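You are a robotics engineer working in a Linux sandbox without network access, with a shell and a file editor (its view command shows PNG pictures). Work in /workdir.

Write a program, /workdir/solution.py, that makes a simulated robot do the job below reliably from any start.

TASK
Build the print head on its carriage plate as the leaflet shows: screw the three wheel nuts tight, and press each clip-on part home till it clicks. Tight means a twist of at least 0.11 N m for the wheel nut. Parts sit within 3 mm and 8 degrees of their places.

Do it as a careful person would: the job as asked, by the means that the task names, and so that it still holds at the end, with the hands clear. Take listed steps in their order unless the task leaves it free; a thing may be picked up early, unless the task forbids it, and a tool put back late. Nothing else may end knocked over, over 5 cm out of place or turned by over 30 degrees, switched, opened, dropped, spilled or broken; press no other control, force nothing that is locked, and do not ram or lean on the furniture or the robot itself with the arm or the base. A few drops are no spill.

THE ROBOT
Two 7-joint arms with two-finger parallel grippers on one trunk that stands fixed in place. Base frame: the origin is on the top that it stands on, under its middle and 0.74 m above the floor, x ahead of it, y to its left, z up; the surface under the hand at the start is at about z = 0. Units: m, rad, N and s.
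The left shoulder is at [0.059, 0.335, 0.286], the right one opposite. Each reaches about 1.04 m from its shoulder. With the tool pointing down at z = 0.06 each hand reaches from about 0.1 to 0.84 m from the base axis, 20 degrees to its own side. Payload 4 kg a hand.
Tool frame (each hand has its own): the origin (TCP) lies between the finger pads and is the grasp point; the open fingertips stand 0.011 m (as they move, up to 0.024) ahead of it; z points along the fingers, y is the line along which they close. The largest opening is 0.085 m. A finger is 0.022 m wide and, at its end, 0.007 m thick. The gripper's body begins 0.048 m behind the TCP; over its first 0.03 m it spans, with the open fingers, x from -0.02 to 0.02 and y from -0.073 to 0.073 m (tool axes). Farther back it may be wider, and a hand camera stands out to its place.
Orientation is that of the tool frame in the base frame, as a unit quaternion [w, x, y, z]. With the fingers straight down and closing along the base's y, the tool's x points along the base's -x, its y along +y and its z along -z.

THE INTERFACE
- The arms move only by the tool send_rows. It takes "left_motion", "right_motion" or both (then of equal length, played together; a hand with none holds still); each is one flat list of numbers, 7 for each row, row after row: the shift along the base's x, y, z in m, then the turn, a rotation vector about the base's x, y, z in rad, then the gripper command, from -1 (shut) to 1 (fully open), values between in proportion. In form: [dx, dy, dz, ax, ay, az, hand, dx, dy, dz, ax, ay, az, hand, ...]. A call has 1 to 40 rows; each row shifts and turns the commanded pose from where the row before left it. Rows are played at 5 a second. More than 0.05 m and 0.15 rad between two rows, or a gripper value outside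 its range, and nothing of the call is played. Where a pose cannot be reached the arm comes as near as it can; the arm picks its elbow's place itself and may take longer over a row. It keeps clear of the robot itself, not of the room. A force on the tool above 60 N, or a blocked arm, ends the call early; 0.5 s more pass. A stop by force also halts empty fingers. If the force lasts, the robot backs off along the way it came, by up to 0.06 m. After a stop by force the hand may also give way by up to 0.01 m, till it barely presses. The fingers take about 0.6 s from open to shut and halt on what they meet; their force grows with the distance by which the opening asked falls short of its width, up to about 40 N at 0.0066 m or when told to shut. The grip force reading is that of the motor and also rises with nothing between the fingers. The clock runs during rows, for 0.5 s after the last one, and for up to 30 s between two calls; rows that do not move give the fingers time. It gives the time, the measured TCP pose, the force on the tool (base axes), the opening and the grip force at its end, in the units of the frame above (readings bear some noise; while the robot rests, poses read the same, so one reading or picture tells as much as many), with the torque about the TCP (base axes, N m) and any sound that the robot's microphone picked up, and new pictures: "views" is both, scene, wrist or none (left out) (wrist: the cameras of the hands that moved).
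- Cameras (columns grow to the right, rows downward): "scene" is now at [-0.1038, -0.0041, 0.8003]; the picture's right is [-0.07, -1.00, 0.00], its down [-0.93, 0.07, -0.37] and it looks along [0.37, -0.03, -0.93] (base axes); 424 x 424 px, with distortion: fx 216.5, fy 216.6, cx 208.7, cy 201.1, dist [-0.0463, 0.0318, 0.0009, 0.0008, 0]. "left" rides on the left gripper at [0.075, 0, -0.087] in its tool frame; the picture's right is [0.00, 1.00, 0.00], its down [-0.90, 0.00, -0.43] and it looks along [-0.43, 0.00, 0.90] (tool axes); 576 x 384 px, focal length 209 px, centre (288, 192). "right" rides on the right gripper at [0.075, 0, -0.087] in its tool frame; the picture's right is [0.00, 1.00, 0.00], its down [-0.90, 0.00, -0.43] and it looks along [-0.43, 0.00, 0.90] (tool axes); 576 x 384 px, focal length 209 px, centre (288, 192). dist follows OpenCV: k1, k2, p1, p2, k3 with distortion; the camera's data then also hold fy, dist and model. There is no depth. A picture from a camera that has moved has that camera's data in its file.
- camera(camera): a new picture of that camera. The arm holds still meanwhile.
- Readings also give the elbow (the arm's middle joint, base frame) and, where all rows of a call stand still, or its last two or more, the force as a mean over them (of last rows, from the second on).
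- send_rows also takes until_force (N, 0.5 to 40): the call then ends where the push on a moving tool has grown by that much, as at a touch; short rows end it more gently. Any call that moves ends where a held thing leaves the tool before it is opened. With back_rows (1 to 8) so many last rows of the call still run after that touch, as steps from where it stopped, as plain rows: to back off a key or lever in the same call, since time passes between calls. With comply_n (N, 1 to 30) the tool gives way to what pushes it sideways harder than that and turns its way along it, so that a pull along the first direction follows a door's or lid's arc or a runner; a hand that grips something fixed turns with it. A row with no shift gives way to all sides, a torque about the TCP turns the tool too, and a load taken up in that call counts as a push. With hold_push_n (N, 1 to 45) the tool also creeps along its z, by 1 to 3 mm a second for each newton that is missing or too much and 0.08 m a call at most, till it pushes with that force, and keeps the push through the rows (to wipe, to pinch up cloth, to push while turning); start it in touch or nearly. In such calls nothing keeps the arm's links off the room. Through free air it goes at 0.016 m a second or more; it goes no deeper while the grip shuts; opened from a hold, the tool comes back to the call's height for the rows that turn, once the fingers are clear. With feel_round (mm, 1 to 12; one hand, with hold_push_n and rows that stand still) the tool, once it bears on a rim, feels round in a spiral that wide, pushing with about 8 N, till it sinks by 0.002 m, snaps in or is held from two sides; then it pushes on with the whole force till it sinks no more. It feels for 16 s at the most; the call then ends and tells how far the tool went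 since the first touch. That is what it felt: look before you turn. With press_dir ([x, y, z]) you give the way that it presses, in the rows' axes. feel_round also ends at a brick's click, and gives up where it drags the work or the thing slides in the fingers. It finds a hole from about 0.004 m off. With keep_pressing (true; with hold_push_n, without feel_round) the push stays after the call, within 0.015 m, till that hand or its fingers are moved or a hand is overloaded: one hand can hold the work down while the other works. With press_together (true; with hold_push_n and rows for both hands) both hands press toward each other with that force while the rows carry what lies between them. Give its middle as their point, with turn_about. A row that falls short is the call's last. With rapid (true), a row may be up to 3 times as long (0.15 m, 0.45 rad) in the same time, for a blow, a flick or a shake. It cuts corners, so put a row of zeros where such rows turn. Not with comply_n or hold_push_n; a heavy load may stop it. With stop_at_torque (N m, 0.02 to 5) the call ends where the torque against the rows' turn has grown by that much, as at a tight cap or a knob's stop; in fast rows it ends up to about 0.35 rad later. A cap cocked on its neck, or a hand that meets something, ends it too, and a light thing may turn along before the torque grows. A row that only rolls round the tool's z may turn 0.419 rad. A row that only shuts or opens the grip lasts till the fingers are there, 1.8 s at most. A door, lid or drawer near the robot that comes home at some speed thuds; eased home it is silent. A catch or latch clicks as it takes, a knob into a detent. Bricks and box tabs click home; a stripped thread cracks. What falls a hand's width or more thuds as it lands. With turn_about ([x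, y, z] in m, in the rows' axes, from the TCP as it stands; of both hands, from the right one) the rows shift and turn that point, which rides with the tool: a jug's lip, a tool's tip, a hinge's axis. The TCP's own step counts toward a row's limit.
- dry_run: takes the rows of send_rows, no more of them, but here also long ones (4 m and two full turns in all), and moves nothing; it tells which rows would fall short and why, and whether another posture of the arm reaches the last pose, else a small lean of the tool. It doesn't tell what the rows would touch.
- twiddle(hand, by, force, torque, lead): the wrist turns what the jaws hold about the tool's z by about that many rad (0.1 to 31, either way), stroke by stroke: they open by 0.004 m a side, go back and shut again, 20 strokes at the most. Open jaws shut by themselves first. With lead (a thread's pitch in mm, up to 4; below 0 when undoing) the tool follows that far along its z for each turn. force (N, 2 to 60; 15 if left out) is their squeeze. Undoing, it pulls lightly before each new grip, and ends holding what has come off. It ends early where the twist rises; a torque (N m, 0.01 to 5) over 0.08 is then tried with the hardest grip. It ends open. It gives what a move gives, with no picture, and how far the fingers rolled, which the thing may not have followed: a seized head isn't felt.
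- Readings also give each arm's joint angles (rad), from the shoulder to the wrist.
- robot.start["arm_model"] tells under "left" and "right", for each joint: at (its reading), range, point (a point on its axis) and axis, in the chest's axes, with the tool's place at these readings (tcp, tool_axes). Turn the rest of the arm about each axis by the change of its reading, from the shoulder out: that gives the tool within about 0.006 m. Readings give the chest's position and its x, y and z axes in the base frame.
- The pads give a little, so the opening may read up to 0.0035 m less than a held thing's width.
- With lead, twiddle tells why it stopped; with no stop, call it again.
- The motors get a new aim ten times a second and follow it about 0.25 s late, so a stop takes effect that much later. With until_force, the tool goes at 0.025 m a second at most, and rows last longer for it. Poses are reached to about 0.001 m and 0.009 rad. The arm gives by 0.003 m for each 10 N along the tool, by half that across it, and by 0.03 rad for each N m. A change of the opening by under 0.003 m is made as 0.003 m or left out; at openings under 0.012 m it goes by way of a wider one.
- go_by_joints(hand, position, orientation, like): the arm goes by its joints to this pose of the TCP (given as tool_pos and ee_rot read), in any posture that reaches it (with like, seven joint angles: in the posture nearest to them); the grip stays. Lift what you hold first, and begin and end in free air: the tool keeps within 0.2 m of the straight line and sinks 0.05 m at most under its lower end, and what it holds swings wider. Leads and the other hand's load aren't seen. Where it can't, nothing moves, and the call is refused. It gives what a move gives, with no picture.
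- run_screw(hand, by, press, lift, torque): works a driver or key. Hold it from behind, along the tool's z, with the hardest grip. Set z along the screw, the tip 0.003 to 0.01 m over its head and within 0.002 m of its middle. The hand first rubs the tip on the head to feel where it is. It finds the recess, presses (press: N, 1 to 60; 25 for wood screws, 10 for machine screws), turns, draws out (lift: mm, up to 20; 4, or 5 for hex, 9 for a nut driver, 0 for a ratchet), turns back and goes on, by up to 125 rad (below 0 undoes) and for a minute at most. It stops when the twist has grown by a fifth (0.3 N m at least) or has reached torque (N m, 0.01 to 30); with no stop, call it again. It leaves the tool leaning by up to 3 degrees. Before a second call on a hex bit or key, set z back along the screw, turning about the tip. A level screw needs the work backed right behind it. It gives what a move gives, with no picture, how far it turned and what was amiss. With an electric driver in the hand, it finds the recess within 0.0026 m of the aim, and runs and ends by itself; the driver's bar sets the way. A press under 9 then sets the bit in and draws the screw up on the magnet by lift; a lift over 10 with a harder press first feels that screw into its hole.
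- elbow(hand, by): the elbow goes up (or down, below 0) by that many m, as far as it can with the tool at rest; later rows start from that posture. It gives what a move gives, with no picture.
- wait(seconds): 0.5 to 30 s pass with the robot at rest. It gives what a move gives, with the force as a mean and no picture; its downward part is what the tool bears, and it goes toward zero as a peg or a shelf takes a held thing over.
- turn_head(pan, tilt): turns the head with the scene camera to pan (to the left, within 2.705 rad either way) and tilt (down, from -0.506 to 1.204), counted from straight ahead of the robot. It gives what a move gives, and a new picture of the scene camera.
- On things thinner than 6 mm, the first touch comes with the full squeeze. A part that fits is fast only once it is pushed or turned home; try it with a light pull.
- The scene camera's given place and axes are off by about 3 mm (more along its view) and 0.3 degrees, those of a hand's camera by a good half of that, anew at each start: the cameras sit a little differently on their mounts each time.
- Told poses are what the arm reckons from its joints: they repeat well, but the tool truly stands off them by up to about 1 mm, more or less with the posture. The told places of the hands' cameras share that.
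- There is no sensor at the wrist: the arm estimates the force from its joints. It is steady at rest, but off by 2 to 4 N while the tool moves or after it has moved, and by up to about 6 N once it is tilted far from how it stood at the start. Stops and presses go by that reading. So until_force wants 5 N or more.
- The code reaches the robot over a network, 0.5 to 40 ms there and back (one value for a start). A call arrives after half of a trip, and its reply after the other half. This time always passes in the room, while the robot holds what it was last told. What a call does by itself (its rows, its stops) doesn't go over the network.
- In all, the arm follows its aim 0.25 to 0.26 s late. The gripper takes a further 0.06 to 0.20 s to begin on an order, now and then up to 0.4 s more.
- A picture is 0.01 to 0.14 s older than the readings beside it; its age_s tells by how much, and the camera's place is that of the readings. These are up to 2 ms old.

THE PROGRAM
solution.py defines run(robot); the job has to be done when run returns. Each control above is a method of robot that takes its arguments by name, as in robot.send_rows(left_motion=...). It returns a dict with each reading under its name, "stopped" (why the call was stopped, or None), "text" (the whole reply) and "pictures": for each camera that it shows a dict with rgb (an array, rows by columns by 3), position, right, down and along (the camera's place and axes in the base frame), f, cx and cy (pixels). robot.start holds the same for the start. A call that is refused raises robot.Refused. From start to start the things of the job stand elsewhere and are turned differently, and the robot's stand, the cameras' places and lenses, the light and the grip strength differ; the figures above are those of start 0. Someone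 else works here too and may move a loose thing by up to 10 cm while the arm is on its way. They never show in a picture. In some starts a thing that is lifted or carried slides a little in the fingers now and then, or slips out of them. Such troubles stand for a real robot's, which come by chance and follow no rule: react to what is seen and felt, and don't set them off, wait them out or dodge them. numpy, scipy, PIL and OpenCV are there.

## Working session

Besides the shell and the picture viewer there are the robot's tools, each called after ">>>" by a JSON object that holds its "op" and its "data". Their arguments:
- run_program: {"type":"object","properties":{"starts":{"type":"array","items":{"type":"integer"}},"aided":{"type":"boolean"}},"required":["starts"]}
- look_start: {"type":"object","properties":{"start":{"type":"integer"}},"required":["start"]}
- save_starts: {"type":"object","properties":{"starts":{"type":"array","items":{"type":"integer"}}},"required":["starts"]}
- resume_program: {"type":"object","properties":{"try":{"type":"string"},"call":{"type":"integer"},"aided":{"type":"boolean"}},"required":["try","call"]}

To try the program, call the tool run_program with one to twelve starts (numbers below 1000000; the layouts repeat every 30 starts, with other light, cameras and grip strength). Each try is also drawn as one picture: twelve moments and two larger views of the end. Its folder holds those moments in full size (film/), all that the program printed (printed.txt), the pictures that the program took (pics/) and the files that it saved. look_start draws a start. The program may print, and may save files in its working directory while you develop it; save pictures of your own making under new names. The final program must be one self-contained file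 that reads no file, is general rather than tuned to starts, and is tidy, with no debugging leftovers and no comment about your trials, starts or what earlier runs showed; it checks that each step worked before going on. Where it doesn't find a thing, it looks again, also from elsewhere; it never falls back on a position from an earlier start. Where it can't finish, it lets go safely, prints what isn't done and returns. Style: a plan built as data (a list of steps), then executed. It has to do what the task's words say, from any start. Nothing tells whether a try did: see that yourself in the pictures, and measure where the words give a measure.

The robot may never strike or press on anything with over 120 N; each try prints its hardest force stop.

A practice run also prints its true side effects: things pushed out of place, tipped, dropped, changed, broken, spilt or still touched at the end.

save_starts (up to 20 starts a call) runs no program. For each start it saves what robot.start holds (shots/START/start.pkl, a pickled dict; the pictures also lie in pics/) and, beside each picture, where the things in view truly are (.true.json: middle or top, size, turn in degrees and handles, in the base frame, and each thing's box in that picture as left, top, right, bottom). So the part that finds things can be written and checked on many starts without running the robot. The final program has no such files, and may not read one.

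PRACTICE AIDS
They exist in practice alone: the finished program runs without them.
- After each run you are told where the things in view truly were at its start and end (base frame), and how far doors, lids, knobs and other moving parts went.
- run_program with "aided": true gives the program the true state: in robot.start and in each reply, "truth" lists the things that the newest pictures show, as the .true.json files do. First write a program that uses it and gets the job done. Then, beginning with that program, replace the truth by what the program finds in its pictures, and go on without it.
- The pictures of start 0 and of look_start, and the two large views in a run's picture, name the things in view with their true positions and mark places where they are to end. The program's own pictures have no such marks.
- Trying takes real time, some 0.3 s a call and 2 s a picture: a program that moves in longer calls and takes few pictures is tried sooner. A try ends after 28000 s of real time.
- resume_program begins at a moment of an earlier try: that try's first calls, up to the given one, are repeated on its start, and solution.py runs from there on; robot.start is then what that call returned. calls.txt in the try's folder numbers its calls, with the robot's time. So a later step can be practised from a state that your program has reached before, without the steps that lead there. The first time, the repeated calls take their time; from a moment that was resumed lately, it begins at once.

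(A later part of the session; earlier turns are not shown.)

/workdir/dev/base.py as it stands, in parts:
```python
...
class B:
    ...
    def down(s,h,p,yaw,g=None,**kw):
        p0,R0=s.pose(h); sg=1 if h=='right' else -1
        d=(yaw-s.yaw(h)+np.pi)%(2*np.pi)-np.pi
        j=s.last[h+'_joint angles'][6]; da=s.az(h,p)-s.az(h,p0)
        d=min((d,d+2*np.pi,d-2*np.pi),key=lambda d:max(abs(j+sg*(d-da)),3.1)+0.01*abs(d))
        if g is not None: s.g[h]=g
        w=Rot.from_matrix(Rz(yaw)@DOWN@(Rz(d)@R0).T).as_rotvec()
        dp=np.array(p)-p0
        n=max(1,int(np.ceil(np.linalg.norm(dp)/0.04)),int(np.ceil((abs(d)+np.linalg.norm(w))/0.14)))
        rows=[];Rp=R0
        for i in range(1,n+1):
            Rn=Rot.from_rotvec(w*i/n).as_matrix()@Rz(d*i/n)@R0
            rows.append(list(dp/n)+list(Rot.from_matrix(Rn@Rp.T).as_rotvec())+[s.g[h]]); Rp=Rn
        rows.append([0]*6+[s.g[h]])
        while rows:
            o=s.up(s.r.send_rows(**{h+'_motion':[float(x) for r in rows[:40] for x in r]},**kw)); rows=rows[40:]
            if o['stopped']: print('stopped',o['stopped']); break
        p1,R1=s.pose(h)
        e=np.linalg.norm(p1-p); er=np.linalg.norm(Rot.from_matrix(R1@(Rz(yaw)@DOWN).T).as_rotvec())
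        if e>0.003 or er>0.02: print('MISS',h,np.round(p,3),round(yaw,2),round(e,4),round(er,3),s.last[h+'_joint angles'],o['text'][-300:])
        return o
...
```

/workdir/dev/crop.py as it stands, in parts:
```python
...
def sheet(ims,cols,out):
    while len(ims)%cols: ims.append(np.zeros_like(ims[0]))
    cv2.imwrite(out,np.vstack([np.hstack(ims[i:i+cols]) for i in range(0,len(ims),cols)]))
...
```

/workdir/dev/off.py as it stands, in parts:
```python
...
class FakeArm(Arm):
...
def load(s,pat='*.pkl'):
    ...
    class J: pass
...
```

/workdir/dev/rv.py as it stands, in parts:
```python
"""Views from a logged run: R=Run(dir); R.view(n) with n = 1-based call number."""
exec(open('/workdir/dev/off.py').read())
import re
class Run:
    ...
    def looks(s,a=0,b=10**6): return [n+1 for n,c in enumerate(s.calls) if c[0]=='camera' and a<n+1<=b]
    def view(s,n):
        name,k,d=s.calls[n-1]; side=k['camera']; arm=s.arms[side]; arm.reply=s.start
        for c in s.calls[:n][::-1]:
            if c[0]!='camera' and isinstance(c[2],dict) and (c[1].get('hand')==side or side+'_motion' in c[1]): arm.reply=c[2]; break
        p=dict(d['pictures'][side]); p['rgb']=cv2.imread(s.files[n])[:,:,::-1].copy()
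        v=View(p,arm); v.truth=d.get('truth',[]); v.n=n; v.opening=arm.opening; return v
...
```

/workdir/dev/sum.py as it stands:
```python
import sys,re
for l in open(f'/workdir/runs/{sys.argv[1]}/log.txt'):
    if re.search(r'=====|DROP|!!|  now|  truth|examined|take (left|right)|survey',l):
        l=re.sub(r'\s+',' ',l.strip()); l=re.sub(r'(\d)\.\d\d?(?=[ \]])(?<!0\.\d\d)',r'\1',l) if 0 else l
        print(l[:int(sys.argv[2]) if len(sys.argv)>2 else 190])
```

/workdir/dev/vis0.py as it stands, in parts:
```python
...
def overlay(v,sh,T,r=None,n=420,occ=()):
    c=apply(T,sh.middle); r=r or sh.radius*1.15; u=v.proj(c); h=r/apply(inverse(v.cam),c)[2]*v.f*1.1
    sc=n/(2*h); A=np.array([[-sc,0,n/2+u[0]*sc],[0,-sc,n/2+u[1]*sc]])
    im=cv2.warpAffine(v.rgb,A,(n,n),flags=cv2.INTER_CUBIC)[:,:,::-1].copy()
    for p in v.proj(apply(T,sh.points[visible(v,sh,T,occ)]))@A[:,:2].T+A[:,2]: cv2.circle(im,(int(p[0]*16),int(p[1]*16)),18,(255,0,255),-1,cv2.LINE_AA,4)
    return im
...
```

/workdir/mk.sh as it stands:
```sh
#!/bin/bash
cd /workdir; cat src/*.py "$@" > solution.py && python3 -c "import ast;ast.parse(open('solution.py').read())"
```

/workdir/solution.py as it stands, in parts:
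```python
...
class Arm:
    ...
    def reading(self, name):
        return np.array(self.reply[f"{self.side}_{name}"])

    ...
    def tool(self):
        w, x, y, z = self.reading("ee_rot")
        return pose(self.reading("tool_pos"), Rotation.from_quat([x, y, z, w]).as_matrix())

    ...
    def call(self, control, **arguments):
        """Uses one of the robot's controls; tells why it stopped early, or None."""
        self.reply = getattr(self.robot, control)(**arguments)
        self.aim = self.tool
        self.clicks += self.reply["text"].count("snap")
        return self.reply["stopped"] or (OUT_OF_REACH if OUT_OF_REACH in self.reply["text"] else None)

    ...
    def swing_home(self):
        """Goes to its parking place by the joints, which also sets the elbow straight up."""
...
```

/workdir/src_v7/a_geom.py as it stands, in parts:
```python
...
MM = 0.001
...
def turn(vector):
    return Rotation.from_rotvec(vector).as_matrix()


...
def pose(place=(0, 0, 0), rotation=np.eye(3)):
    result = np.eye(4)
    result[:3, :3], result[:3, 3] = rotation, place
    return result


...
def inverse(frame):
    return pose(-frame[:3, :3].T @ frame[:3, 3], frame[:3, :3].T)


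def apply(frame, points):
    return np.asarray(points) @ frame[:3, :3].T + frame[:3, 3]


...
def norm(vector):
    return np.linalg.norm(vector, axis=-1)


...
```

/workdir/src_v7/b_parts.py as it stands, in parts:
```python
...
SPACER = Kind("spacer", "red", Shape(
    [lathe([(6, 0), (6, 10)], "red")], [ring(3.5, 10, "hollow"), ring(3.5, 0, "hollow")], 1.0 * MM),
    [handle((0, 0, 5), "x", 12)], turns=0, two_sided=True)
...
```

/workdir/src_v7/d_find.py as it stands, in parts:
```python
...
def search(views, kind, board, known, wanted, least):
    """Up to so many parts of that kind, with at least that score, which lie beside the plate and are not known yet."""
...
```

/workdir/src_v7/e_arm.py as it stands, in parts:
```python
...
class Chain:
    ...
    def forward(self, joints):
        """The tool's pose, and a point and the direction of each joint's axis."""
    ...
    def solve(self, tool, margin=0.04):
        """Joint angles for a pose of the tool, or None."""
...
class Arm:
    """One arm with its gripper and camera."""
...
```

```bash
cd /workdir && python3 dev/sum.py 026_start119 230 | sed -n '1,/===== 13/p' | tail -50; grep -c "leant" runs/*/log.txt | grep -v ":0"; grep -h "blocked" runs/*/log.txt | cut -c1-200 | head -20; cat dev/log.py
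```

```text
[124 262s c53] ===== 4 wheel
[126 265s c53] examined wheel [378.01 323.96 13.98] up [0. 0. 1.] score 0.74 moved 1.0 | truth off [ 0.01 0.96 -0.02] yaw 0 tilt 0
[126 265s c53] take left direct cost 0.5 lean -0 slide 0.0 depth 3.0 w 24 open 36
[139 281s c54] ===== 5 wheel
[141 285s c54] examined wheel [ 76.82 138.14 4.99] up [ 0. -0. 1.] score 0.61 moved 0.9 | truth off [ 0.82 0.14 -0.01] yaw 0 tilt 0
[141 285s c55] take left DETOUR up->[-0. -0. 1.] cost 6.2 lean 15 slide 4.0 depth 3.0 w 24 open 36
[152 304s c55] examined wheel [417.64 185.36 13.99] up [ 0. -0. 1.] score 0.85 moved 1.0 | truth off [ 0.64 0.36 -0.01] yaw 0 tilt 0
[152 304s c55] take left direct cost 0.3 lean 0 slide 0.0 depth 3.0 w 24 open 36
[165 319s c55] ===== 6 nut
[167 323s c57] examined nut [304.45 299.53 15.98] up [0. 0. 1.] score 0.73 moved 1.2 | truth off [-0.55 0.53 -0.02] yaw 0 tilt 0
[167 323s c57] take left DETOUR up->[-0. -0. 1.] cost 5.4 lean 8 slide -0.0 depth 4.0 w 21 open 33
[178 340s c58] examined nut [419.09 185.59 15.99] up [0. 0. 1.] score 0.80 moved 0.4 | truth off [ 1.09 0.59 -0.01] yaw 0 tilt 0
[178 340s c58] take left direct cost 0.3 lean -0 slide 0.0 depth 4.0 w 21 open 33
[205 550s c58] ===== 7 nut
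[207 553s c59] examined nut [296.67 259.8 15.98] up [-0. -0. 1.] score 0.74 moved 0.2 | truth off [-0.33 0.8 -0.02] yaw 0 tilt 0
[207 553s c60] take left DETOUR up->[-0. 0. 1.] cost 5.4 lean 8 slide -0.0 depth 4.0 w 21 open 33
[218 570s c61] examined nut [417.33 184.91 15.98] up [-0. -0. 1.] score 0.80 moved 1.8 | truth off [ 0.33 0.91 -0.02] yaw 0 tilt 0
[218 570s c61] take left direct cost 0.3 lean 0 slide -0.0 depth 4.0 w 21 open 33
[245 781s c61] ===== 8 nut
[247 786s c62] examined nut [289.22 378.51 6.99] up [ 0. -0. 1.] score 0.93 moved 0.6 | truth off [-0.78 -0.49 -0.01] yaw 0 tilt 0
[247 786s c62] take left DETOUR up->[-0. 0. 1.] cost 6.2 lean 15 slide -4.0 depth 4.0 w 21 open 33
[258 804s c63] examined nut [418.88 184.55 15.99] up [0. 0. 1.] score 0.77 moved 0.7 | truth off [-0.12 0.55 -0.01] yaw 0 tilt 0
[258 804s c63] take left direct cost 0.3 lean -0 slide -0.0 depth 4.0 w 21 open 33
[285 1014s c63] ===== 9 saddle
[287 1016s c63] examined saddle [ 270.15 -129.55 24.75] up [-0. -0. 1.] score 0.66 moved 0.5 | truth off [ 1.15 0.45 -0.25] yaw 0 tilt 0
[287 1016s c63] take left direct cost 1.6 lean 0 slide 0.0 depth 3.0 w 27 open 39
[308 1041s c63] ===== 10 hot end
[318 1066s c73] examined hot end [ 192.57 -202.81 15.94] up [-0.24 0.17 0.96] score 0.43 moved 2.3 | truth off [ 0.57 1.19 -1.06] yaw 1 tilt 19
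[318 1066s c73] take right DETOUR up->[ 0. -0. 1.] cost 7.2 lean 18 slide -0.0 depth 3.0 w 60 open 72
[329 1100s c74] examined hot end [ 399.22 -233.11 20.04] up [-0. 0. 1.] score 0.46 moved 1.4 | truth off [1.22 0.89 0.04] yaw 1 tilt 0
[329 1100s c74] take right direct cost 0.6 lean -0 slide 0.0 depth 3.0 w 22 open 34
[342 1120s c74] ===== 11 clamp
[352 1145s c75] examined clamp [ 133.7 -274.04 5.48] up [-0. -0. 1.] score 0.74 moved 0.5 | truth off [ 0.7 0.96 -0.52] yaw 0 tilt 0
[352 1145s c75] take right DETOUR up->[-0. -0. 1.] cost 8.4 lean 38 slide 4.0 depth 1.0 w 11 open 23
[370 1186s c77] examined clamp [ 416.99 -197.14 14.35] up [ 0. -1. 0.] score 0.80 moved 2.3 | truth off [ 0.99 -0.14 -0.65] yaw 0 tilt 0
[370 1186s c77] take right DETOUR up->[0. 0. 1.] cost 13.3 lean 30 slide 0.0 depth 0.0 w 34 open 46
[388 1233s c79] examined clamp [ 416.83 -196.28 14.42] up [ 0. -1. -0.] score 0.86 moved 1.8 | truth off [ 0.83 0.72 -0.58] yaw -0 tilt 0
[388 1233s c79] take right DETOUR up->[-0. 0. 1.] cost 16.3 lean 30 slide -0.0 depth 0.0 w 34 open 46
[407 1283s c80] examined clamp [ 419.09 -194.81 14.36] up [-0. -1. 0.] score 0.89 moved 1.2 | truth off [ 1.09 0.19 -0.64] yaw 0 tilt 90
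[407 1283s c81] take right DETOUR up->[-0. 0. 1.] cost 19.1 lean 30 slide -0.0 depth 0.0 w 34 open 46
[425 1329s c82] examined clamp [ 419.88 -195.18 14.47] up [ 0. 0. -1.] score 0.86 moved 1.2 | truth off [ 0.88 -0.18 -0.53] yaw 0 tilt 180
[425 1329s c83] take right DETOUR up->[1. 0. 0.] cost 32.9 lean 30 slide 7.5 depth 1.0 w 11 open 23
[445 1390s c84] examined clamp [ 378.49 -275.69 25.77] up [-1. 0. 0.] score 0.78 moved 0.6 | truth off [ 0.49 0.31 -0.23] yaw -66 tilt 90
[445 1390s c84] take right DETOUR up->[-0. -0. 1.] cost 23.4 lean 30 slide -4.0 depth 1.0 w 11 open 23
[465 1451s c86] examined clamp [ 378.59 -272.75 14.3 ] up [-0. 0. 1.] score 0.77 moved 0.5 | truth off [ 0.59 0.25 -0.7 ] yaw 0 tilt 0
[465 1451s c86] take right direct cost 1.2 lean 0 slide -0.0 depth 2.5 w 34 open 46
[485 1482s c86] ===== 12 shroud
[487 1485s c86] examined shroud [ 383.58 -115.37 27.7 ] up [-0. 0. 1.] score 0.55 moved 0.3 | truth off [ 0.58 0.63 -0.3 ] yaw -0 tilt 0
[487 1485s c86] take right direct cost 0.6 lean 0 slide 0.0 depth 5.0 w 36 open 48
[507 1511s c86] ===== 13 fan
runs/026_start119/log.txt:4
[376 1207s c77]    ~ send_rows the right upper arm leant on something, up to 55 N | hardest press of base, trunk or arm so far: 35 N | stops so far: 1 | stopped in row 24 (right hand): the arm was blo
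[396 1263s c79]    ~ send_rows the right upper arm leant on something, up to 73 N | hardest press of base, trunk or arm so far: 72 N | stops so far: 2 | stopped in row 7 (right hand): the arm was bloc


# ================= development logging (not part of the final file)
import pickle,time,traceback,resource
np.set_printoptions(precision=2,suppress=True,linewidth=220)
NAMES={'spacer':'wheel spacer','wheel':'carriage wheel','nut':'wheel nut','saddle':'hot end saddle','hot end':'hot end','clamp':'hot end clamp','shroud':'fan shroud','fan':'hot end fan','guard':'fan guard','blower':'part blower','probe':'bed probe','belt grip':'belt grip'}
class D: f=None; calls=[]; t=0; truth=[]; notes=[]; fitter=None
def log(*a): print(f'[{len(D.calls)} {D.t:.0f}s c{time.process_time():.0f}]',*a,file=D.f,flush=True)
def show(T): return np.r_[T[:3,3]/MM,np.degrees(turn_of(T))]
class Proxy:
    def __init__(s,r): s.r=r; s.start=r.start; s.Refused=r.Refused
    def __getattr__(s,n):
        def f(**k):
            try: o=getattr(s.r,n)(**k)
            except s.Refused as e: D.calls.append((n,k,str(e))); log('REFUSED',n,e); raise
            d={a:b for a,b in o.items() if a!='pictures'}; d['pictures']={c:{a:b for a,b in p.items() if a!='rgb'} for c,p in o.get('pictures',{}).items()}
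            D.calls.append((n,k,d)); D.t=o.get('time_s',D.t)
            if o.get('truth'): D.truth=o['truth']
            x=[l for l in o['text'].split('\n') if l and not l.startswith(('left_','right_','time_s','chest','head','truth','pictures','stopped: None'))]
            x=' | '.join(l for l in x if 'joints allow' not in l and 'changed by as much as was asked' not in l)
            if n!='camera' and x and x!='heard: snap': log('   ~',n,x[:330])
            return o
        return f
def vs_truth(p):
    ts=[t for t in D.truth if t['name']==NAMES[p.kind.name]]
    if not ts: return ''
    t=min(ts,key=lambda t:norm(p.place-t['centre'])); e=wrap(np.radians(t['yaw']-np.degrees(np.arctan2(p.frame[1,0],p.frame[0,0])))*p.kind.turns)/max(p.kind.turns,1)
    return f"| truth off {(p.place-t['centre'])/MM} yaw {np.degrees(e):.0f} tilt {t['tilt']}"
def dpart(p): return f"{p.kind.name} {p.place/MM} up {p.frame[2,:3]} score {p.score:.2f}"+' PROPPED'*p.fallen
def dgrasp(g):
    h=apply(g.hold,g.handle.point)
    return f"{g.arm.side} {'direct' if g.direct else 'DETOUR up->'+str(g.lying[2,:3])} cost {g.cost:.1f} lean {np.degrees(np.arccos(min(1,-g.tool[2,2])))*np.sign(-g.tool[2,0]):.0f} slide {h[0]/MM:.1f} depth {(fingertip(g.handle.width)-h[2])/MM:.1f} w {g.handle.width/MM:.0f} open {g.opening/MM:.0f}"
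def hook(cls,name,after=None,before=None):
    old=getattr(cls,name) if cls else globals()[name]
    def new(*a,**k):
        if before: before(*a,**k)
        r=old(*a,**k)
        if after: after(r,*a,**k)
        return r
    if cls: setattr(cls,name,new)
    else: globals()[name]=new
def note(x): D.notes.append(x); log('!!',x)
hook(Fitter,'carry_out',before=lambda s,st:(setattr(D,'fitter',s),log('=====',len(s.done),st.kind.name)))
hook(Bench,'set_up',after=lambda r,s:[log('board',a.side,show(a.board),'trim',show(a.trim)) for a in s.arms]+[log('found',dpart(p)) for p in s.loose]+[note('missing '+k.name) for k in SEARCH_ORDER if s.missing(k)])
hook(Bench,'look_for',before=lambda s,k,*a:log('look_for',k.name),after=lambda r,s,k,*a:log('  now',[dpart(p) for p in s.loose if p.kind is k]))
hook(Bench,'survey',before=lambda s,t:log('survey',t))
hook(Bench,'look_around',after=lambda r,*a:log('looked around',len(r)))
hook(Bench,'examine',after=lambda r,s,p,a,t:log('examined',dpart(r),'moved',round(norm(r.place-p.place)/MM,1),vs_truth(r)))
hook(Fitter,'take',before=lambda s,g:log('take',dgrasp(g)),after=lambda r,s,g:log('  width',g.arm.opening,'joints',g.arm.reading('joint angles')))
hook(Fitter,'set_down',before=lambda s:log('set down'),after=lambda r,s:log('  at',dpart(s.loose[-1])))
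def _hold(r,s,v,g):
    sh=g.part.kind.shape; F=v.tool@r
    log('  hold',(r-g.hold)[:3,3]/MM,'y',round(apply(r,g.handle.point)[1]/MM,2),'agree %.2f/%d'%agreement([v],sh,F),'like %.2f'%likeness(v,g.part.kind,F)[0])
hook(Fitter,'hold_in',after=_hold)
hook(Fitter,'line_up',after=lambda r,s,g,st:note('slid '+st.kind.name) if r is None else (log('  seat',show(inverse(seat_of(st,g.arm.board))@r)),setattr(D,'goal',r@inverse(g.hold))))
def _rel(a): return f"rel {(a.tool[:3,3]-D.goal[:3,3])/MM} F {a.reading('ft_force')} clicks {a.clicks} w {a.opening}"
hook(Arm,'touch',after=lambda r,a,d:log('  touch',_rel(a)))
hook(Arm,'press',after=lambda r,a,f,n:log('  press',f,'peak',D.calls[-2][2][a.side+'_ft_force'][2],_rel(a)))
hook(Arm,'lower',after=lambda r,a,g:log('  lower',r,(a.tool[:3,3]-g[:3,3])/MM,'turn',np.degrees(twist_between(g,a.tool)[3:])))
hook(Arm,'travel',after=lambda r,a,g,o=None:None if a.is_at(g) else log('  !travel off',a.side,show(g)[:3],(a.tool[:3,3]-g[:3,3])/MM,np.degrees(twist_between(g,a.tool)[3:]),a.reading('joint angles')))
hook(Arm,'swing_home',before=lambda a:log('swing',a.side,a.reading('joint angles')))
hook(Fitter,'touch_top',after=lambda r,s,g,se,h:log('  touch_top',round(r,2)))
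hook(Fitter,'mount',after=lambda r,s,g,st:None if r else note('no mount '+st.kind.name))
hook(Fitter,'tighten',after=lambda r,s,g,se,h:log('  tightened',r,_rel(g.arm)))
hook(Setback,'__init__',before=lambda s,m:note(m))
_like=likeness
def likeness(v,k,F,reach=1):
    r=_like(v,k,F,reach); who=sys._getframe(1).f_code.co_name
    if who in('take','shows_on'): log('  %s look %.2f area %d'%(who,*r[:2]))
    return r
import sys
_run=run
def run(robot):
    D.f=open('log.txt','w'); t0=time.time()
    try: _run(Proxy(robot))
    except Exception: log(traceback.format_exc()); print('EXC',traceback.format_exc()[-300:])
    pickle.dump((dict(robot.start,pictures={}),D.calls),open('calls.pkl','wb'))
    print(f'sim {D.t:.0f}s real {time.time()-t0:.0f}s cpu {time.process_time():.0f}s rss {resource.getrusage(0).ru_maxrss//1024} calls {len(D.calls)}',D.notes)
```

```bash
cd /workdir && export OPENBLAS_NUM_THREADS=1; cat > dev/q9.py <<'EOF'
exec(open('/workdir/dev/rv.py').read())
R=Run('026_start119'); ims=[]
for a,b in ((345,352),(362,370),(380,388),(399,407)):
  for n in R.looks(a,b):
    v=R.view(n); t=[t for t in v.truth if t['name']=='hot end clamp'][0]
    ims.append(overlay(v,[(SPACER.shape,np.eye(4))],c=np.array(t['centre']),r=0.026,n=330,dots=False)); print(n,t['centre'],t.get('tilt'),t['yaw'])
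sheet(ims,4)
EOF
python3 dev/q9.py
```

```text
348 [0.133, -0.275, 0.006] 0 1.0
350 [0.133, -0.275, 0.006] 0 1.0
352 [0.133, -0.275, 0.006] 0 1.0
364 [0.416, -0.197, 0.015] 0 41.0
366 [0.416, -0.197, 0.015] 0 41.0
368 [0.416, -0.197, 0.015] 0 41.0
370 [0.416, -0.197, 0.015] 0 41.0
382 [0.416, -0.197, 0.015] 0 40.0
384 [0.416, -0.197, 0.015] 0 40.0
386 [0.416, -0.197, 0.015] 0 40.0
388 [0.416, -0.197, 0.015] 0 40.0
401 [0.418, -0.195, 0.015] 90 21.0
403 [0.418, -0.195, 0.015] 90 21.0
405 [0.418, -0.195, 0.015] 90 21.0
407 [0.418, -0.195, 0.015] 90 21.0
```

View /workdir/v.png

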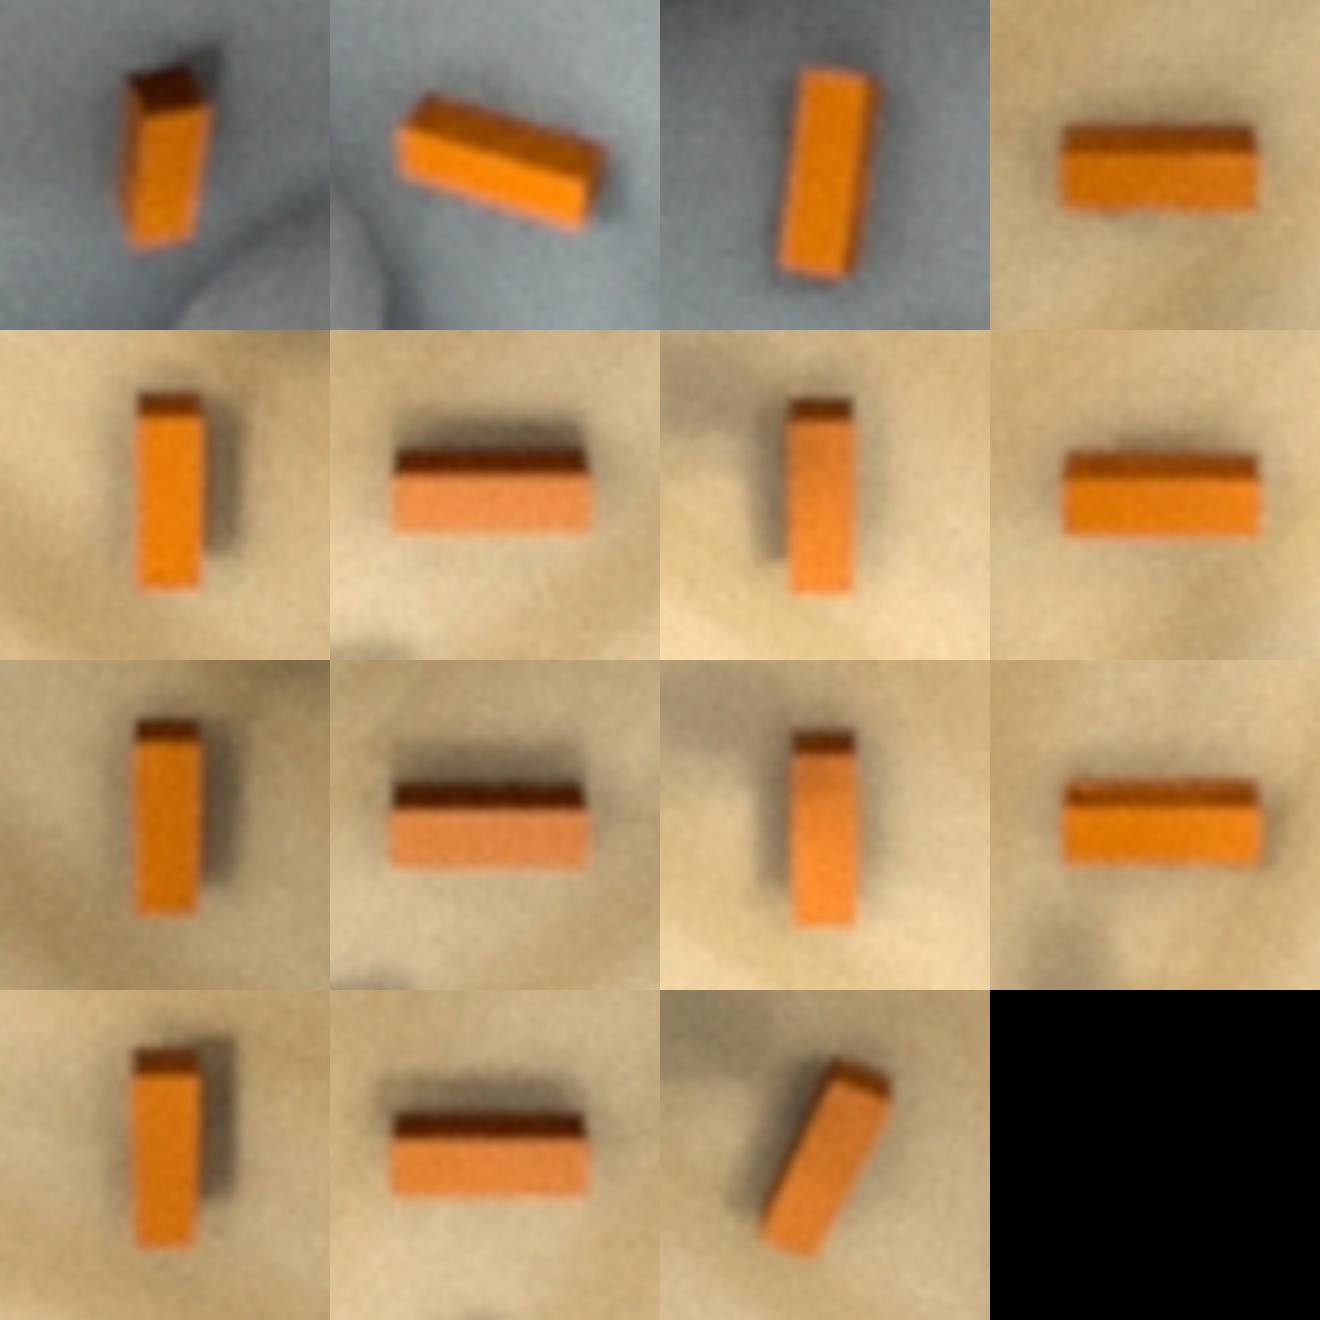

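```bash
cd /workdir
export OPENBLAS_NUM_THREADS=1; cat > dev/q10.py <<'EOF'
exec(open('/workdir/dev/off.py').read())
import re
rows=[]
for d in sorted(glob.glob('/workdir/runs/0[12]*/calls.pkl')):
    st,calls=pickle.load(open(d,'rb')); log=open(d.replace('calls.pkl','log.txt')).read()
    m=re.search(r'board right \[(.*?)\]',log)
    if not m: continue
    v=np.array(m[1].split(),float); B=pose(v[:3]*MM,turn(np.radians(v[3:])))
    out=[]
    for side,s in(('left',-1),('right',1)):
        E=[(s*apply(inverse(B),np.array(c[2][side+'_elbow']))[0],n+1,c[2][side+'_elbow'],c[2][side+'_joint angles'][:4]) for n,c in enumerate(calls) if isinstance(c[2],dict) and side+'_elbow' in c[2]]
        e=max(E); out.append('%.3f @%d %s'%(e[0],e[1],np.round(e[2],2)))
    print(d.split('/')[-2],np.round(v[[0,1,5]]),*out,sep=' | ')
EOF
python3 dev/q10.py; python3 - <<'EOF'
import pickle,numpy as np
st,calls=pickle.load(open('/workdir/runs/026_start119/calls.pkl','rb'))
for n in (372,375,376,377,378,394,395,396,397):
    d=calls[n-1][2]; print(n,d['right_elbow'],d['right_joint angles'],d['right_tool_pos'])
print(st['arm_model']['right'])
EOF
```

```text
013_start0 | [317.   5. -90.] | 0.357 @2 [0.14 0.36 0.7 ] | 0.466 @281 [ 0.23 -0.46  0.65]
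013_start19 | [318.  55. -90.] | 0.476 @571 [0.36 0.53 0.5 ] | 0.439 @589 [ 0.39 -0.38  0.54]
013_start22 | [317.   6. -90.] | 0.384 @69 [0.22 0.39 0.67] | 0.455 @256 [ 0.23 -0.45  0.65]
013_start7 | [318.   5. -90.] | 0.420 @204 [0.18 0.42 0.68] | 0.446 @1 [ 0.25 -0.44  0.64]
014_start10 | [318. 105. -90.] | 0.372 @98 [0.21 0.48 0.65] | 0.460 @498 [ 0.14 -0.36  0.7 ]
014_start14 | [318. -45. -90.] | 0.466 @214 [0.36 0.42 0.57] | 0.350 @296 [ 0.29 -0.4   0.63]
014_start23 | [268. 105. -90.] | 0.327 @93 [0.33 0.43 0.59] | 0.465 @3 [ 0.14 -0.36  0.7 ]
014_start27 | [317.  55. -90.] | 0.338 @237 [0.16 0.39 0.69] | 0.411 @13 [ 0.14 -0.36  0.7 ]
015_start15 | [ 268. -145.  -90.] | 0.538 @543 [0.14 0.39 0.7 ] | 0.481 @330 [ 0.11 -0.63  0.58]
015_start23 | [268. 105. -90.] | 0.480 @159 [0.2  0.58 0.59] | 0.461 @2 [ 0.14 -0.36  0.7 ]
015_start25 | [317.   5. -90.] | 0.424 @225 [0.33 0.43 0.59] | 0.417 @398 [ 0.22 -0.41  0.67]
015_start28 | [268. -45. -90.] | 0.406 @2 [0.14 0.36 0.7 ] | 0.415 @287 [ 0.25 -0.46  0.64]
015_start29 | [319.   5. -90.] | 0.423 @233 [0.26 0.43 0.64] | 0.424 @1 [ 0.27 -0.42  0.64]
016_start31 | [269.  55. -90.] | 0.365 @826 [0.25 0.42 0.65] | 0.411 @13 [ 0.14 -0.36  0.7 ]
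016_start32 | [317.   6. -90.] | 0.542 @637 [0.39 0.55 0.42] | 0.577 @537 [ 0.37 -0.57  0.43]
016_start34 | [319.   6. -90.] | 0.539 @1137 [0.32 0.54 0.54] | 0.441 @643 [ 0.24 -0.44  0.65]
016_start35 | [317. -95. -90.] | 0.594 @148 [0.4  0.5  0.46] | 0.442 @1211 [ 0.26 -0.54  0.59]
017_start17 | [269.   4. -90.] | 0.387 @158 [0.23 0.39 0.67] | 0.365 @495 [ 0.14 -0.36  0.7 ]
017_start19 | [318.  55. -90.] | 0.335 @138 [0.3  0.39 0.62] | 0.579 @522 [ 0.34 -0.52  0.53]
017_start3 | [318.   6. -90.] | 0.436 @153 [0.26 0.44 0.64] | 0.452 @343 [ 0.24 -0.45  0.65]
017_start4 | [318.   5. -90.] | 0.537 @478 [0.39 0.54 0.45] | 0.476 @1 [ 0.25 -0.47  0.64]
018_start55 | [318.   4. -90.] | 0.430 @205 [0.33 0.44 0.59] | 0.427 @312 [ 0.22 -0.42  0.66]
018_start60 | [317.   4. -90.] | 0.356 @2 [0.14 0.36 0.7 ] | 0.462 @312 [ 0.23 -0.46  0.65]
018_start67 | [318.   6. -90.] | 0.430 @203 [0.18 0.44 0.68] | 0.462 @392 [ 0.25 -0.46  0.64]
018_start68 | [317.   5. -90.] | 0.402 @130 [0.26 0.41 0.65] | 0.369 @461 [ 0.21 -0.37  0.68]
019_start61 | [268.  55. -90.] | 0.305 @457 [0.14 0.36 0.7 ] | 0.420 @675 [ 0.22 -0.37  0.68]
019_start62 | [318.   6. -90.] | 0.377 @462 [0.24 0.38 0.66] | 0.464 @292 [ 0.34 -0.46  0.57]
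019_start65 | [318. -95. -90.] | 0.466 @96 [0.27 0.37 0.65] | 0.381 @367 [ 0.32 -0.48  0.58]
019_start66 | [317.   5. -90.] | 0.379 @211 [0.27 0.38 0.65] | 0.432 @404 [ 0.3  -0.43  0.62]
020_start69 | [319. -95. -90.] | 0.452 @30 [0.14 0.36 0.7 ] | 0.385 @254 [ 0.21 -0.48  0.65]
020_start71 | [318. -95. -90.] | 0.452 @2 [0.14 0.36 0.7 ] | 0.378 @255 [ 0.21 -0.47  0.65]
020_start72 | [268. -44. -90.] | 0.457 @220 [0.25 0.41 0.65] | 0.379 @330 [ 0.28 -0.42  0.63]
020_start91 | [268.  55. -90.] | 0.355 @465 [0.3  0.41 0.62] | 0.468 @381 [ 0.31 -0.41  0.62]
021_start73 | [317.   6. -90.] | 0.356 @2 [0.14 0.36 0.7 ] | 0.396 @367 [ 0.19 -0.39  0.68]
021_start76 | [268.  54. -90.] | 0.346 @318 [0.21 0.4  0.67] | 0.410 @13 [ 0.14 -0.36  0.7 ]
021_start78 | [319.   5. -90.] | 0.428 @185 [0.28 0.43 0.63] | 0.413 @456 [ 0.22 -0.41  0.67]
021_start80 | [268.   5. -90.] | 0.429 @222 [0.3  0.43 0.61] | 0.439 @1 [ 0.24 -0.43  0.65]
022_start81 | [318. -96. -90.] | 0.457 @2 [0.14 0.36 0.7 ] | 0.380 @285 [ 0.31 -0.48  0.59]
022_start82 | [318.   5. -90.] | 0.439 @200 [0.25 0.44 0.64] | 0.454 @291 [ 0.22 -0.45  0.65]
022_start84 | [318.   5. -90.] | 0.436 @193 [0.28 0.44 0.63] | 0.439 @1 [ 0.25 -0.43  0.65]
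022_start86 | [319.   5. -90.] | 0.359 @389 [0.25 0.36 0.66] | 0.486 @1 [ 0.24 -0.48  0.63]
025_start1018 | [269. -46. -90.] | 0.409 @2 [0.14 0.36 0.7 ] | 0.405 @296 [ 0.25 -0.45  0.64]
025_start19 | [318.  55. -90.] | 0.356 @441 [0.16 0.41 0.69] | 0.452 @277 [ 0.3  -0.4   0.63]
025_start65 | [318. -95. -90.] | 0.461 @528 [0.14 0.37 0.7 ] | 0.418 @350 [ 0.22 -0.51  0.63]
025_start68 | [317.   5. -90.] | 0.460 @143 [0.24 0.46 0.64] | 0.369 @470 [ 0.2  -0.36  0.68]
026_start114 | [318.   5. -90.] | 0.419 @204 [0.28 0.42 0.63] | 0.533 @501 [ 0.38 -0.53  0.47]
026_start119 | [319.   5. -90.] | 0.488 @746 [0.38 0.49 0.51] | 0.610 @376 [ 0.34 -0.6   0.43]
026_start121 | [269.  55. -90.] | 0.354 @461 [0.3  0.41 0.62] | 0.477 @388 [ 0.31 -0.42  0.61]
026_start65 | [318. -95. -90.] | 0.456 @462 [0.14 0.36 0.7 ] | 0.417 @296 [ 0.22 -0.51  0.63]
372 [0.3249, -0.203, 0.5871] [0.468, 0.78, -0.475, 2.145, 1.274, 0.904, 0.312] [0.4092, -0.1881, 0.0348]
375 [0.284, -0.243, 0.631] [0.4, 0.614, -0.559, 2.121, 1.094, 0.97, 0.524] [0.4089, -0.1881, 0.0993]
376 [0.3449, -0.605, 0.4271] [-0.747, 1.239, -0.96, 1.623, 0.052, 1.162, 1.908] [0.4235, -0.2131, 0.0926]
377 [0.2731, -0.2332, 0.635] [0.452, 0.597, -0.478, 2.121, 1.061, 0.929, 0.55] [0.4088, -0.1886, 0.0988]
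378 [0.3111, -0.193, 0.5949] [0.52, 0.752, -0.393, 2.149, 1.236, 0.841, 0.337] [0.4089, -0.188, 0.0361]
394 [0.254, -0.212, 0.6401] [0.571, 0.574, -0.323, 2.112, 0.991, 0.866, 0.609] [0.4094, -0.1865, 0.0983]
395 [0.3301, -0.6041, 0.4571] [-0.773, 1.162, -0.826, 1.73, -0.161, 1.03, 2.171] [0.4249, -0.2117, 0.093]
396 [0.3391, -0.595, 0.456] [-0.74, 1.164, -0.761, 1.724, -0.19, 1.009, 2.243] [0.4272, -0.2146, 0.073]
397 [0.3531, -0.6031, 0.415] [-0.731, 1.269, -0.728, 1.695, -0.161, 0.976, 2.278] [0.4252, -0.2139, 0.0302]
{'at': [-0.44785, 0.50615, -1.06605, 1.43518, 0.44122, 1.45508, 2.52881], 'range': [[-3.05433, 3.05433], [-2.19911, 2.19911], [-3.05433, 3.05433], [0.03491, 2.53073], [-3.05433, 3.05433], [-2.04204, 2.04204], [-3.05433, 3.05433]], 'point': [[0.06, -0.33, -0.1283], [0.0577, -0.3348, 0.0], [0.1469, -0.3848, 0.184], [0.2357, -0.4241, 0.3707], [0.402, -0.3, 0.3497], [0.488, -0.2393, 0.3376], [0.488, -0.239, 0.1702]], 'axis': [[0.0, 0.0, 1.0], [0.4331, 0.9013, 0.0], [-0.437, 0.21, -0.8746], [-0.4806, 0.7674, 0.4244], [-0.8124, -0.5718, 0.114], [-0.5755, 0.8178, 0.0001], [-0.0011, -0.0009, 1.0]], 'slides': [False, False, False, False, False, False, False], 'tcp': [0.4882, -0.2388, 0.0281], 'tool_axes': [[-1.0, -0.0005, -0.0011], [-0.0005, 1.0, 0.0009], [0.0011, 0.0009, -1.0]]}
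```

View /workdir/runs/026_start119/film/07_1114s.png

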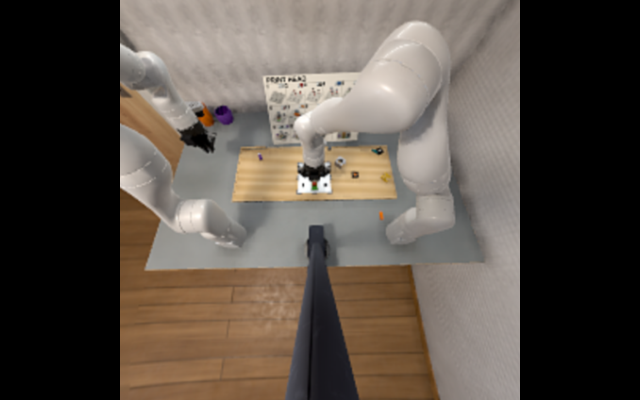

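```bash
cd /workdir && export OPENBLAS_NUM_THREADS=1; cat src/a_geom.py | sed -n 1,75p; cat > dev/q11.py <<'EOF'
exec(open('/workdir/dev/off.py').read())
def sim(ch,q,rows,W,sub=1):
    Q=[]
    for r in rows:
        for _ in range(sub):
            T,P,A=ch.forward(q); J=np.vstack([np.cross(A,T[:3,3]-P).T,A.T])*W
            q=q+W*(J.T@np.linalg.solve(J@J.T+1e-5*np.eye(6),r[:6]/sub))
        Q.append(q)
    return Q
data=[]
for d in ['026_start119','026_start114','017_start19','016_start32']:
    st,calls=pickle.load(open(f'/workdir/runs/{d}/calls.pkl','rb'))
    class Rb: start=st
    arms={k:Arm(Rb,k) for k in('left','right')}; last=st
    for n,(name,k,r) in enumerate(calls):
        if not isinstance(r,dict) or 'left_joint angles' not in r: continue
        if name=='send_rows' and not r['stopped']:
            side='left' if 'left_motion' in k else 'right'; rows=np.reshape(k[side+'_motion'],(-1,7))
            if len(rows)>8 and 'until_force' not in k: data.append((d,n+1,arms[side].chain,np.array(last[side+'_joint angles']),rows,np.array(r[side+'_joint angles']),np.array(r[side+'_elbow'])))
        last=r
pickle.dump(len(data),open('/tmp/n','wb'))
if __name__=='__main__':
    E=[]
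    for d,n,ch,q0,rows,q1,el in data:
        q=sim(ch,q0,rows,np.ones(7),2)[-1]; E.append((q1[2]-q0[2],q[2]-q0[2],q0[2],norm(ch.forward(q)[1][3]-ch.forward(q1)[1][3]),norm(ch.forward(q1)[1][3]-el),len(rows)))
    E=np.array(E); print(len(E),'rms true',E[:,0].std(),'rms err',(E[:,0]-E[:,1]).std(),'elbow err pct',np.percentile(E[:,3],[50,90,99,100]),'elbow pt',E[:,4].max())
    for i in np.argsort(-E[:,3])[:15]: print(data[i][:2],E[i],data[i][3],data[i][5])
EOF
python3 dev/q11.py
```

```text
"""Builds the print head on its carriage plate, in the order of the leaflet.

Lengths of shapes are given in mm, everything else in m and rad. A part's own frame is the one it has
on the finished plate: x to the right, y towards the wheels, z up, the origin under its middle.
"""
from collections import namedtuple
from contextlib import suppress
from dataclasses import dataclass, replace
from functools import cached_property, lru_cache, partial
from itertools import product

import cv2
import numpy as np
from scipy.optimize import linprog
from scipy.spatial import ConvexHull
from scipy.spatial.transform import Rotation

MM = 0.001
UP = np.array([0.0, 0.0, 1.0])
SIDES = [sign * axis for axis in np.eye(3) for sign in (1, -1)]


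# ---------------------------------------------------------------- poses (4 x 4 matrices)

def turn(vector):
    return Rotation.from_rotvec(vector).as_matrix()


def turn_of(matrix):
    return Rotation.from_matrix(matrix[:3, :3]).as_rotvec()


def pose(place=(0, 0, 0), rotation=np.eye(3)):
    result = np.eye(4)
    result[:3, :3], result[:3, 3] = rotation, place
    return result


def spin(x=0.0, y=0.0, z=0.0):
    return pose(rotation=turn([x, y, z]))


def shift(x=0.0, y=0.0, z=0.0):
    return pose((x, y, z))


def inverse(frame):
    return pose(-frame[:3, :3].T @ frame[:3, 3], frame[:3, :3].T)


def apply(frame, points):
    return np.asarray(points) @ frame[:3, :3].T + frame[:3, 3]


def turned_about(frame, point, rotation):
    return pose(point) @ pose(rotation=rotation) @ pose(-point) @ frame


def twisted(frame, twist):
    """The frame after a small shift and turn, both in its own axes."""
    return frame @ pose(twist[:3], turn(twist[3:]))


def twist_between(first, second):
    step = inverse(first) @ second
    return np.r_[step[:3, 3], turn_of(step)]


def norm(vector):
    return np.linalg.norm(vector, axis=-1)


def unit(vector):
    return vector / (norm(vector)[..., None] + 1e-12)

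898 rms true 0.44356224191545346 rms err 0.013298169528306968 elbow err pct [0.   0.01 0.01 0.03] elbow pt 0.0013099931751180296
('017_start19', 474) [-0.51 -0.48  0.56  0.03  0.   21.  ] [ 1.55  1.02  0.56  1.22  0.23  0.96 -1.66] [-0.22  0.72  0.05  2.3  -1.36  0.96 -0.14]
('016_start32', 190) [-0.61 -0.65  0.58  0.02  0.   26.  ] [ 1.72  0.99  0.58  1.6   0.94  0.49 -1.92] [-0.13  0.7  -0.03  1.84 -0.59  1.04 -0.59]
('026_start119', 377) [ 0.48  0.45 -0.96  0.02  0.   19.  ] [-0.75  1.24 -0.96  1.62  0.05  1.16  1.91] [ 0.45  0.6  -0.48  2.12  1.06  0.93  0.55]
('026_start119', 577) [ 0.72  0.73 -0.12  0.01  0.   18.  ] [ 1.24  0.43 -0.12  1.79  0.06  0.92  0.19] [ 0.22  0.23  0.61  2.1  -0.17  0.87  0.49]
('017_start19', 524) [ 0.67  0.65 -0.88  0.01  0.   21.  ] [-0.64  0.81 -0.88  2.08 -0.1   0.55  1.76] [ 1.02  0.79 -0.21  2.09  1.16  1.16  0.24]
('016_start32', 351) [ 0.65  0.68 -0.51  0.01  0.   18.  ] [ 0.97  0.48 -0.51  1.78  0.27  0.95 -0.02] [-0.16  0.21  0.15  2.09 -0.04  0.85  0.34]
('016_start32', 339) [ 0.72  0.73 -0.21  0.01  0.   18.  ] [ 1.17  0.43 -0.21  1.8   0.11  0.92  0.13] [ 0.13  0.22  0.5   2.1  -0.14  0.86  0.45]
('026_start119', 565) [ 0.71  0.73 -0.08  0.01  0.   18.  ] [ 1.27  0.43 -0.08  1.79  0.04  0.93  0.2 ] [ 0.24  0.23  0.63  2.1  -0.17  0.86  0.5 ]
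('026_start114', 13) [ 0.64  0.66 -0.61  0.01  0.   18.  ] [ 0.91  0.49 -0.61  1.79  0.34  0.96 -0.09] [-0.26  0.21  0.03  2.09 -0.01  0.85  0.3 ]
('017_start19', 125) [ 0.09  0.08  0.05  0.01  0.   14.  ] [ 0.81  0.58  0.05  1.82 -0.04  0.74 -0.74] [-0.16  0.54  0.13  2.39 -0.29  0.89  0.01]
('016_start32', 414) [ 0.71  0.73 -0.15  0.01  0.   18.  ] [ 1.22  0.43 -0.15  1.8   0.08  0.92  0.17] [ 0.18  0.22  0.56  2.1  -0.16  0.85  0.48]
('016_start32', 610) [ 0.6   0.63 -0.64  0.01  0.   18.  ] [ 0.89  0.51 -0.64  1.78  0.36  0.97 -0.1 ] [-0.32  0.21 -0.04  2.09  0.02  0.85  0.27]
('017_start19', 13) [ 0.64  0.66 -0.58  0.01  0.   18.  ] [ 0.93  0.49 -0.58  1.78  0.32  0.96 -0.07] [-0.24  0.21  0.06  2.09 -0.02  0.85  0.3 ]
('016_start32', 13) [ 0.64  0.65 -0.59  0.01  0.   18.  ] [ 0.92  0.49 -0.59  1.78  0.33  0.96 -0.07] [-0.24  0.21  0.05  2.08 -0.02  0.85  0.31]
('026_start119', 13) [ 0.64  0.65 -0.59  0.01  0.   18.  ] [ 0.92  0.5  -0.59  1.78  0.33  0.96 -0.07] [-0.24  0.21  0.05  2.09 -0.01  0.84  0.3 ]
```

```bash
cd /workdir && cp -r src src_v8; cat > dev/x9.py <<'EOF'

def run(robot):
    a=Arm(robot,'right'); np.set_printoptions(precision=3,suppress=True,linewidth=200)
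    def goto(q,tag,T=None):
        T=a.chain.forward(np.array(q))[0] if T is None else T
        x,y,z,w=Rotation.from_matrix(T[:3,:3]).as_quat().tolist(); t=a.reply['time_s']
        try: a.call('go_by_joints',hand='right',position=T[:3,3].tolist(),orientation=[w,x,y,z],like=list(map(float,q)))
        except robot.Refused as e: print(tag,'REFUSED',str(e)[:200]); return
        rep(tag,t)
    def rep(tag,t):
        print(tag,'%.1fs'%(a.reply['time_s']-t),a.reading('joint angles'),a.reading('elbow'),a.tool[:3,3],'|'.join(l for l in a.reply['text'].split('\n') if not l.startswith(('left_','right_','time','chest','head','truth','pict')))[:200])
    def elbow(by):
        t=a.reply['time_s']
        try: a.call('elbow',hand='right',by=by); rep('elbow %g'%by,t)
        except robot.Refused as e: print('elbow REFUSED',str(e)[:200])
    a.swing_home(); rep('home',0)
    q=np.array([0.4,0.55,-0.56,2.05,1.09,0.97,0.52]); goto(q,'A'); elbow(0.1); elbow(0.05)
    goto(q,'A again'); T=a.tool; n=a.chain.solve(T); print('nominal',n); goto(n,'same pose',T)
    q=np.array([0.5,0.55,-0.9,2.05,0.5,0.8,0.5]); goto(q,'B'); elbow(0.2); elbow(0.02)
    q=np.array([-0.3,0.55,0.7,2.05,-0.4,0.8,0.5]); goto(q,'C'); elbow(0.2); elbow(0.02)
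    a.swing_home()
EOF
./mk.sh dev/x9.py && tail -3 solution.py
```

```text
    q=np.array([0.5,0.55,-0.9,2.05,0.5,0.8,0.5]); goto(q,'B'); elbow(0.2); elbow(0.02)
    q=np.array([-0.3,0.55,0.7,2.05,-0.4,0.8,0.5]); goto(q,'C'); elbow(0.2); elbow(0.02)
    a.swing_home()
```

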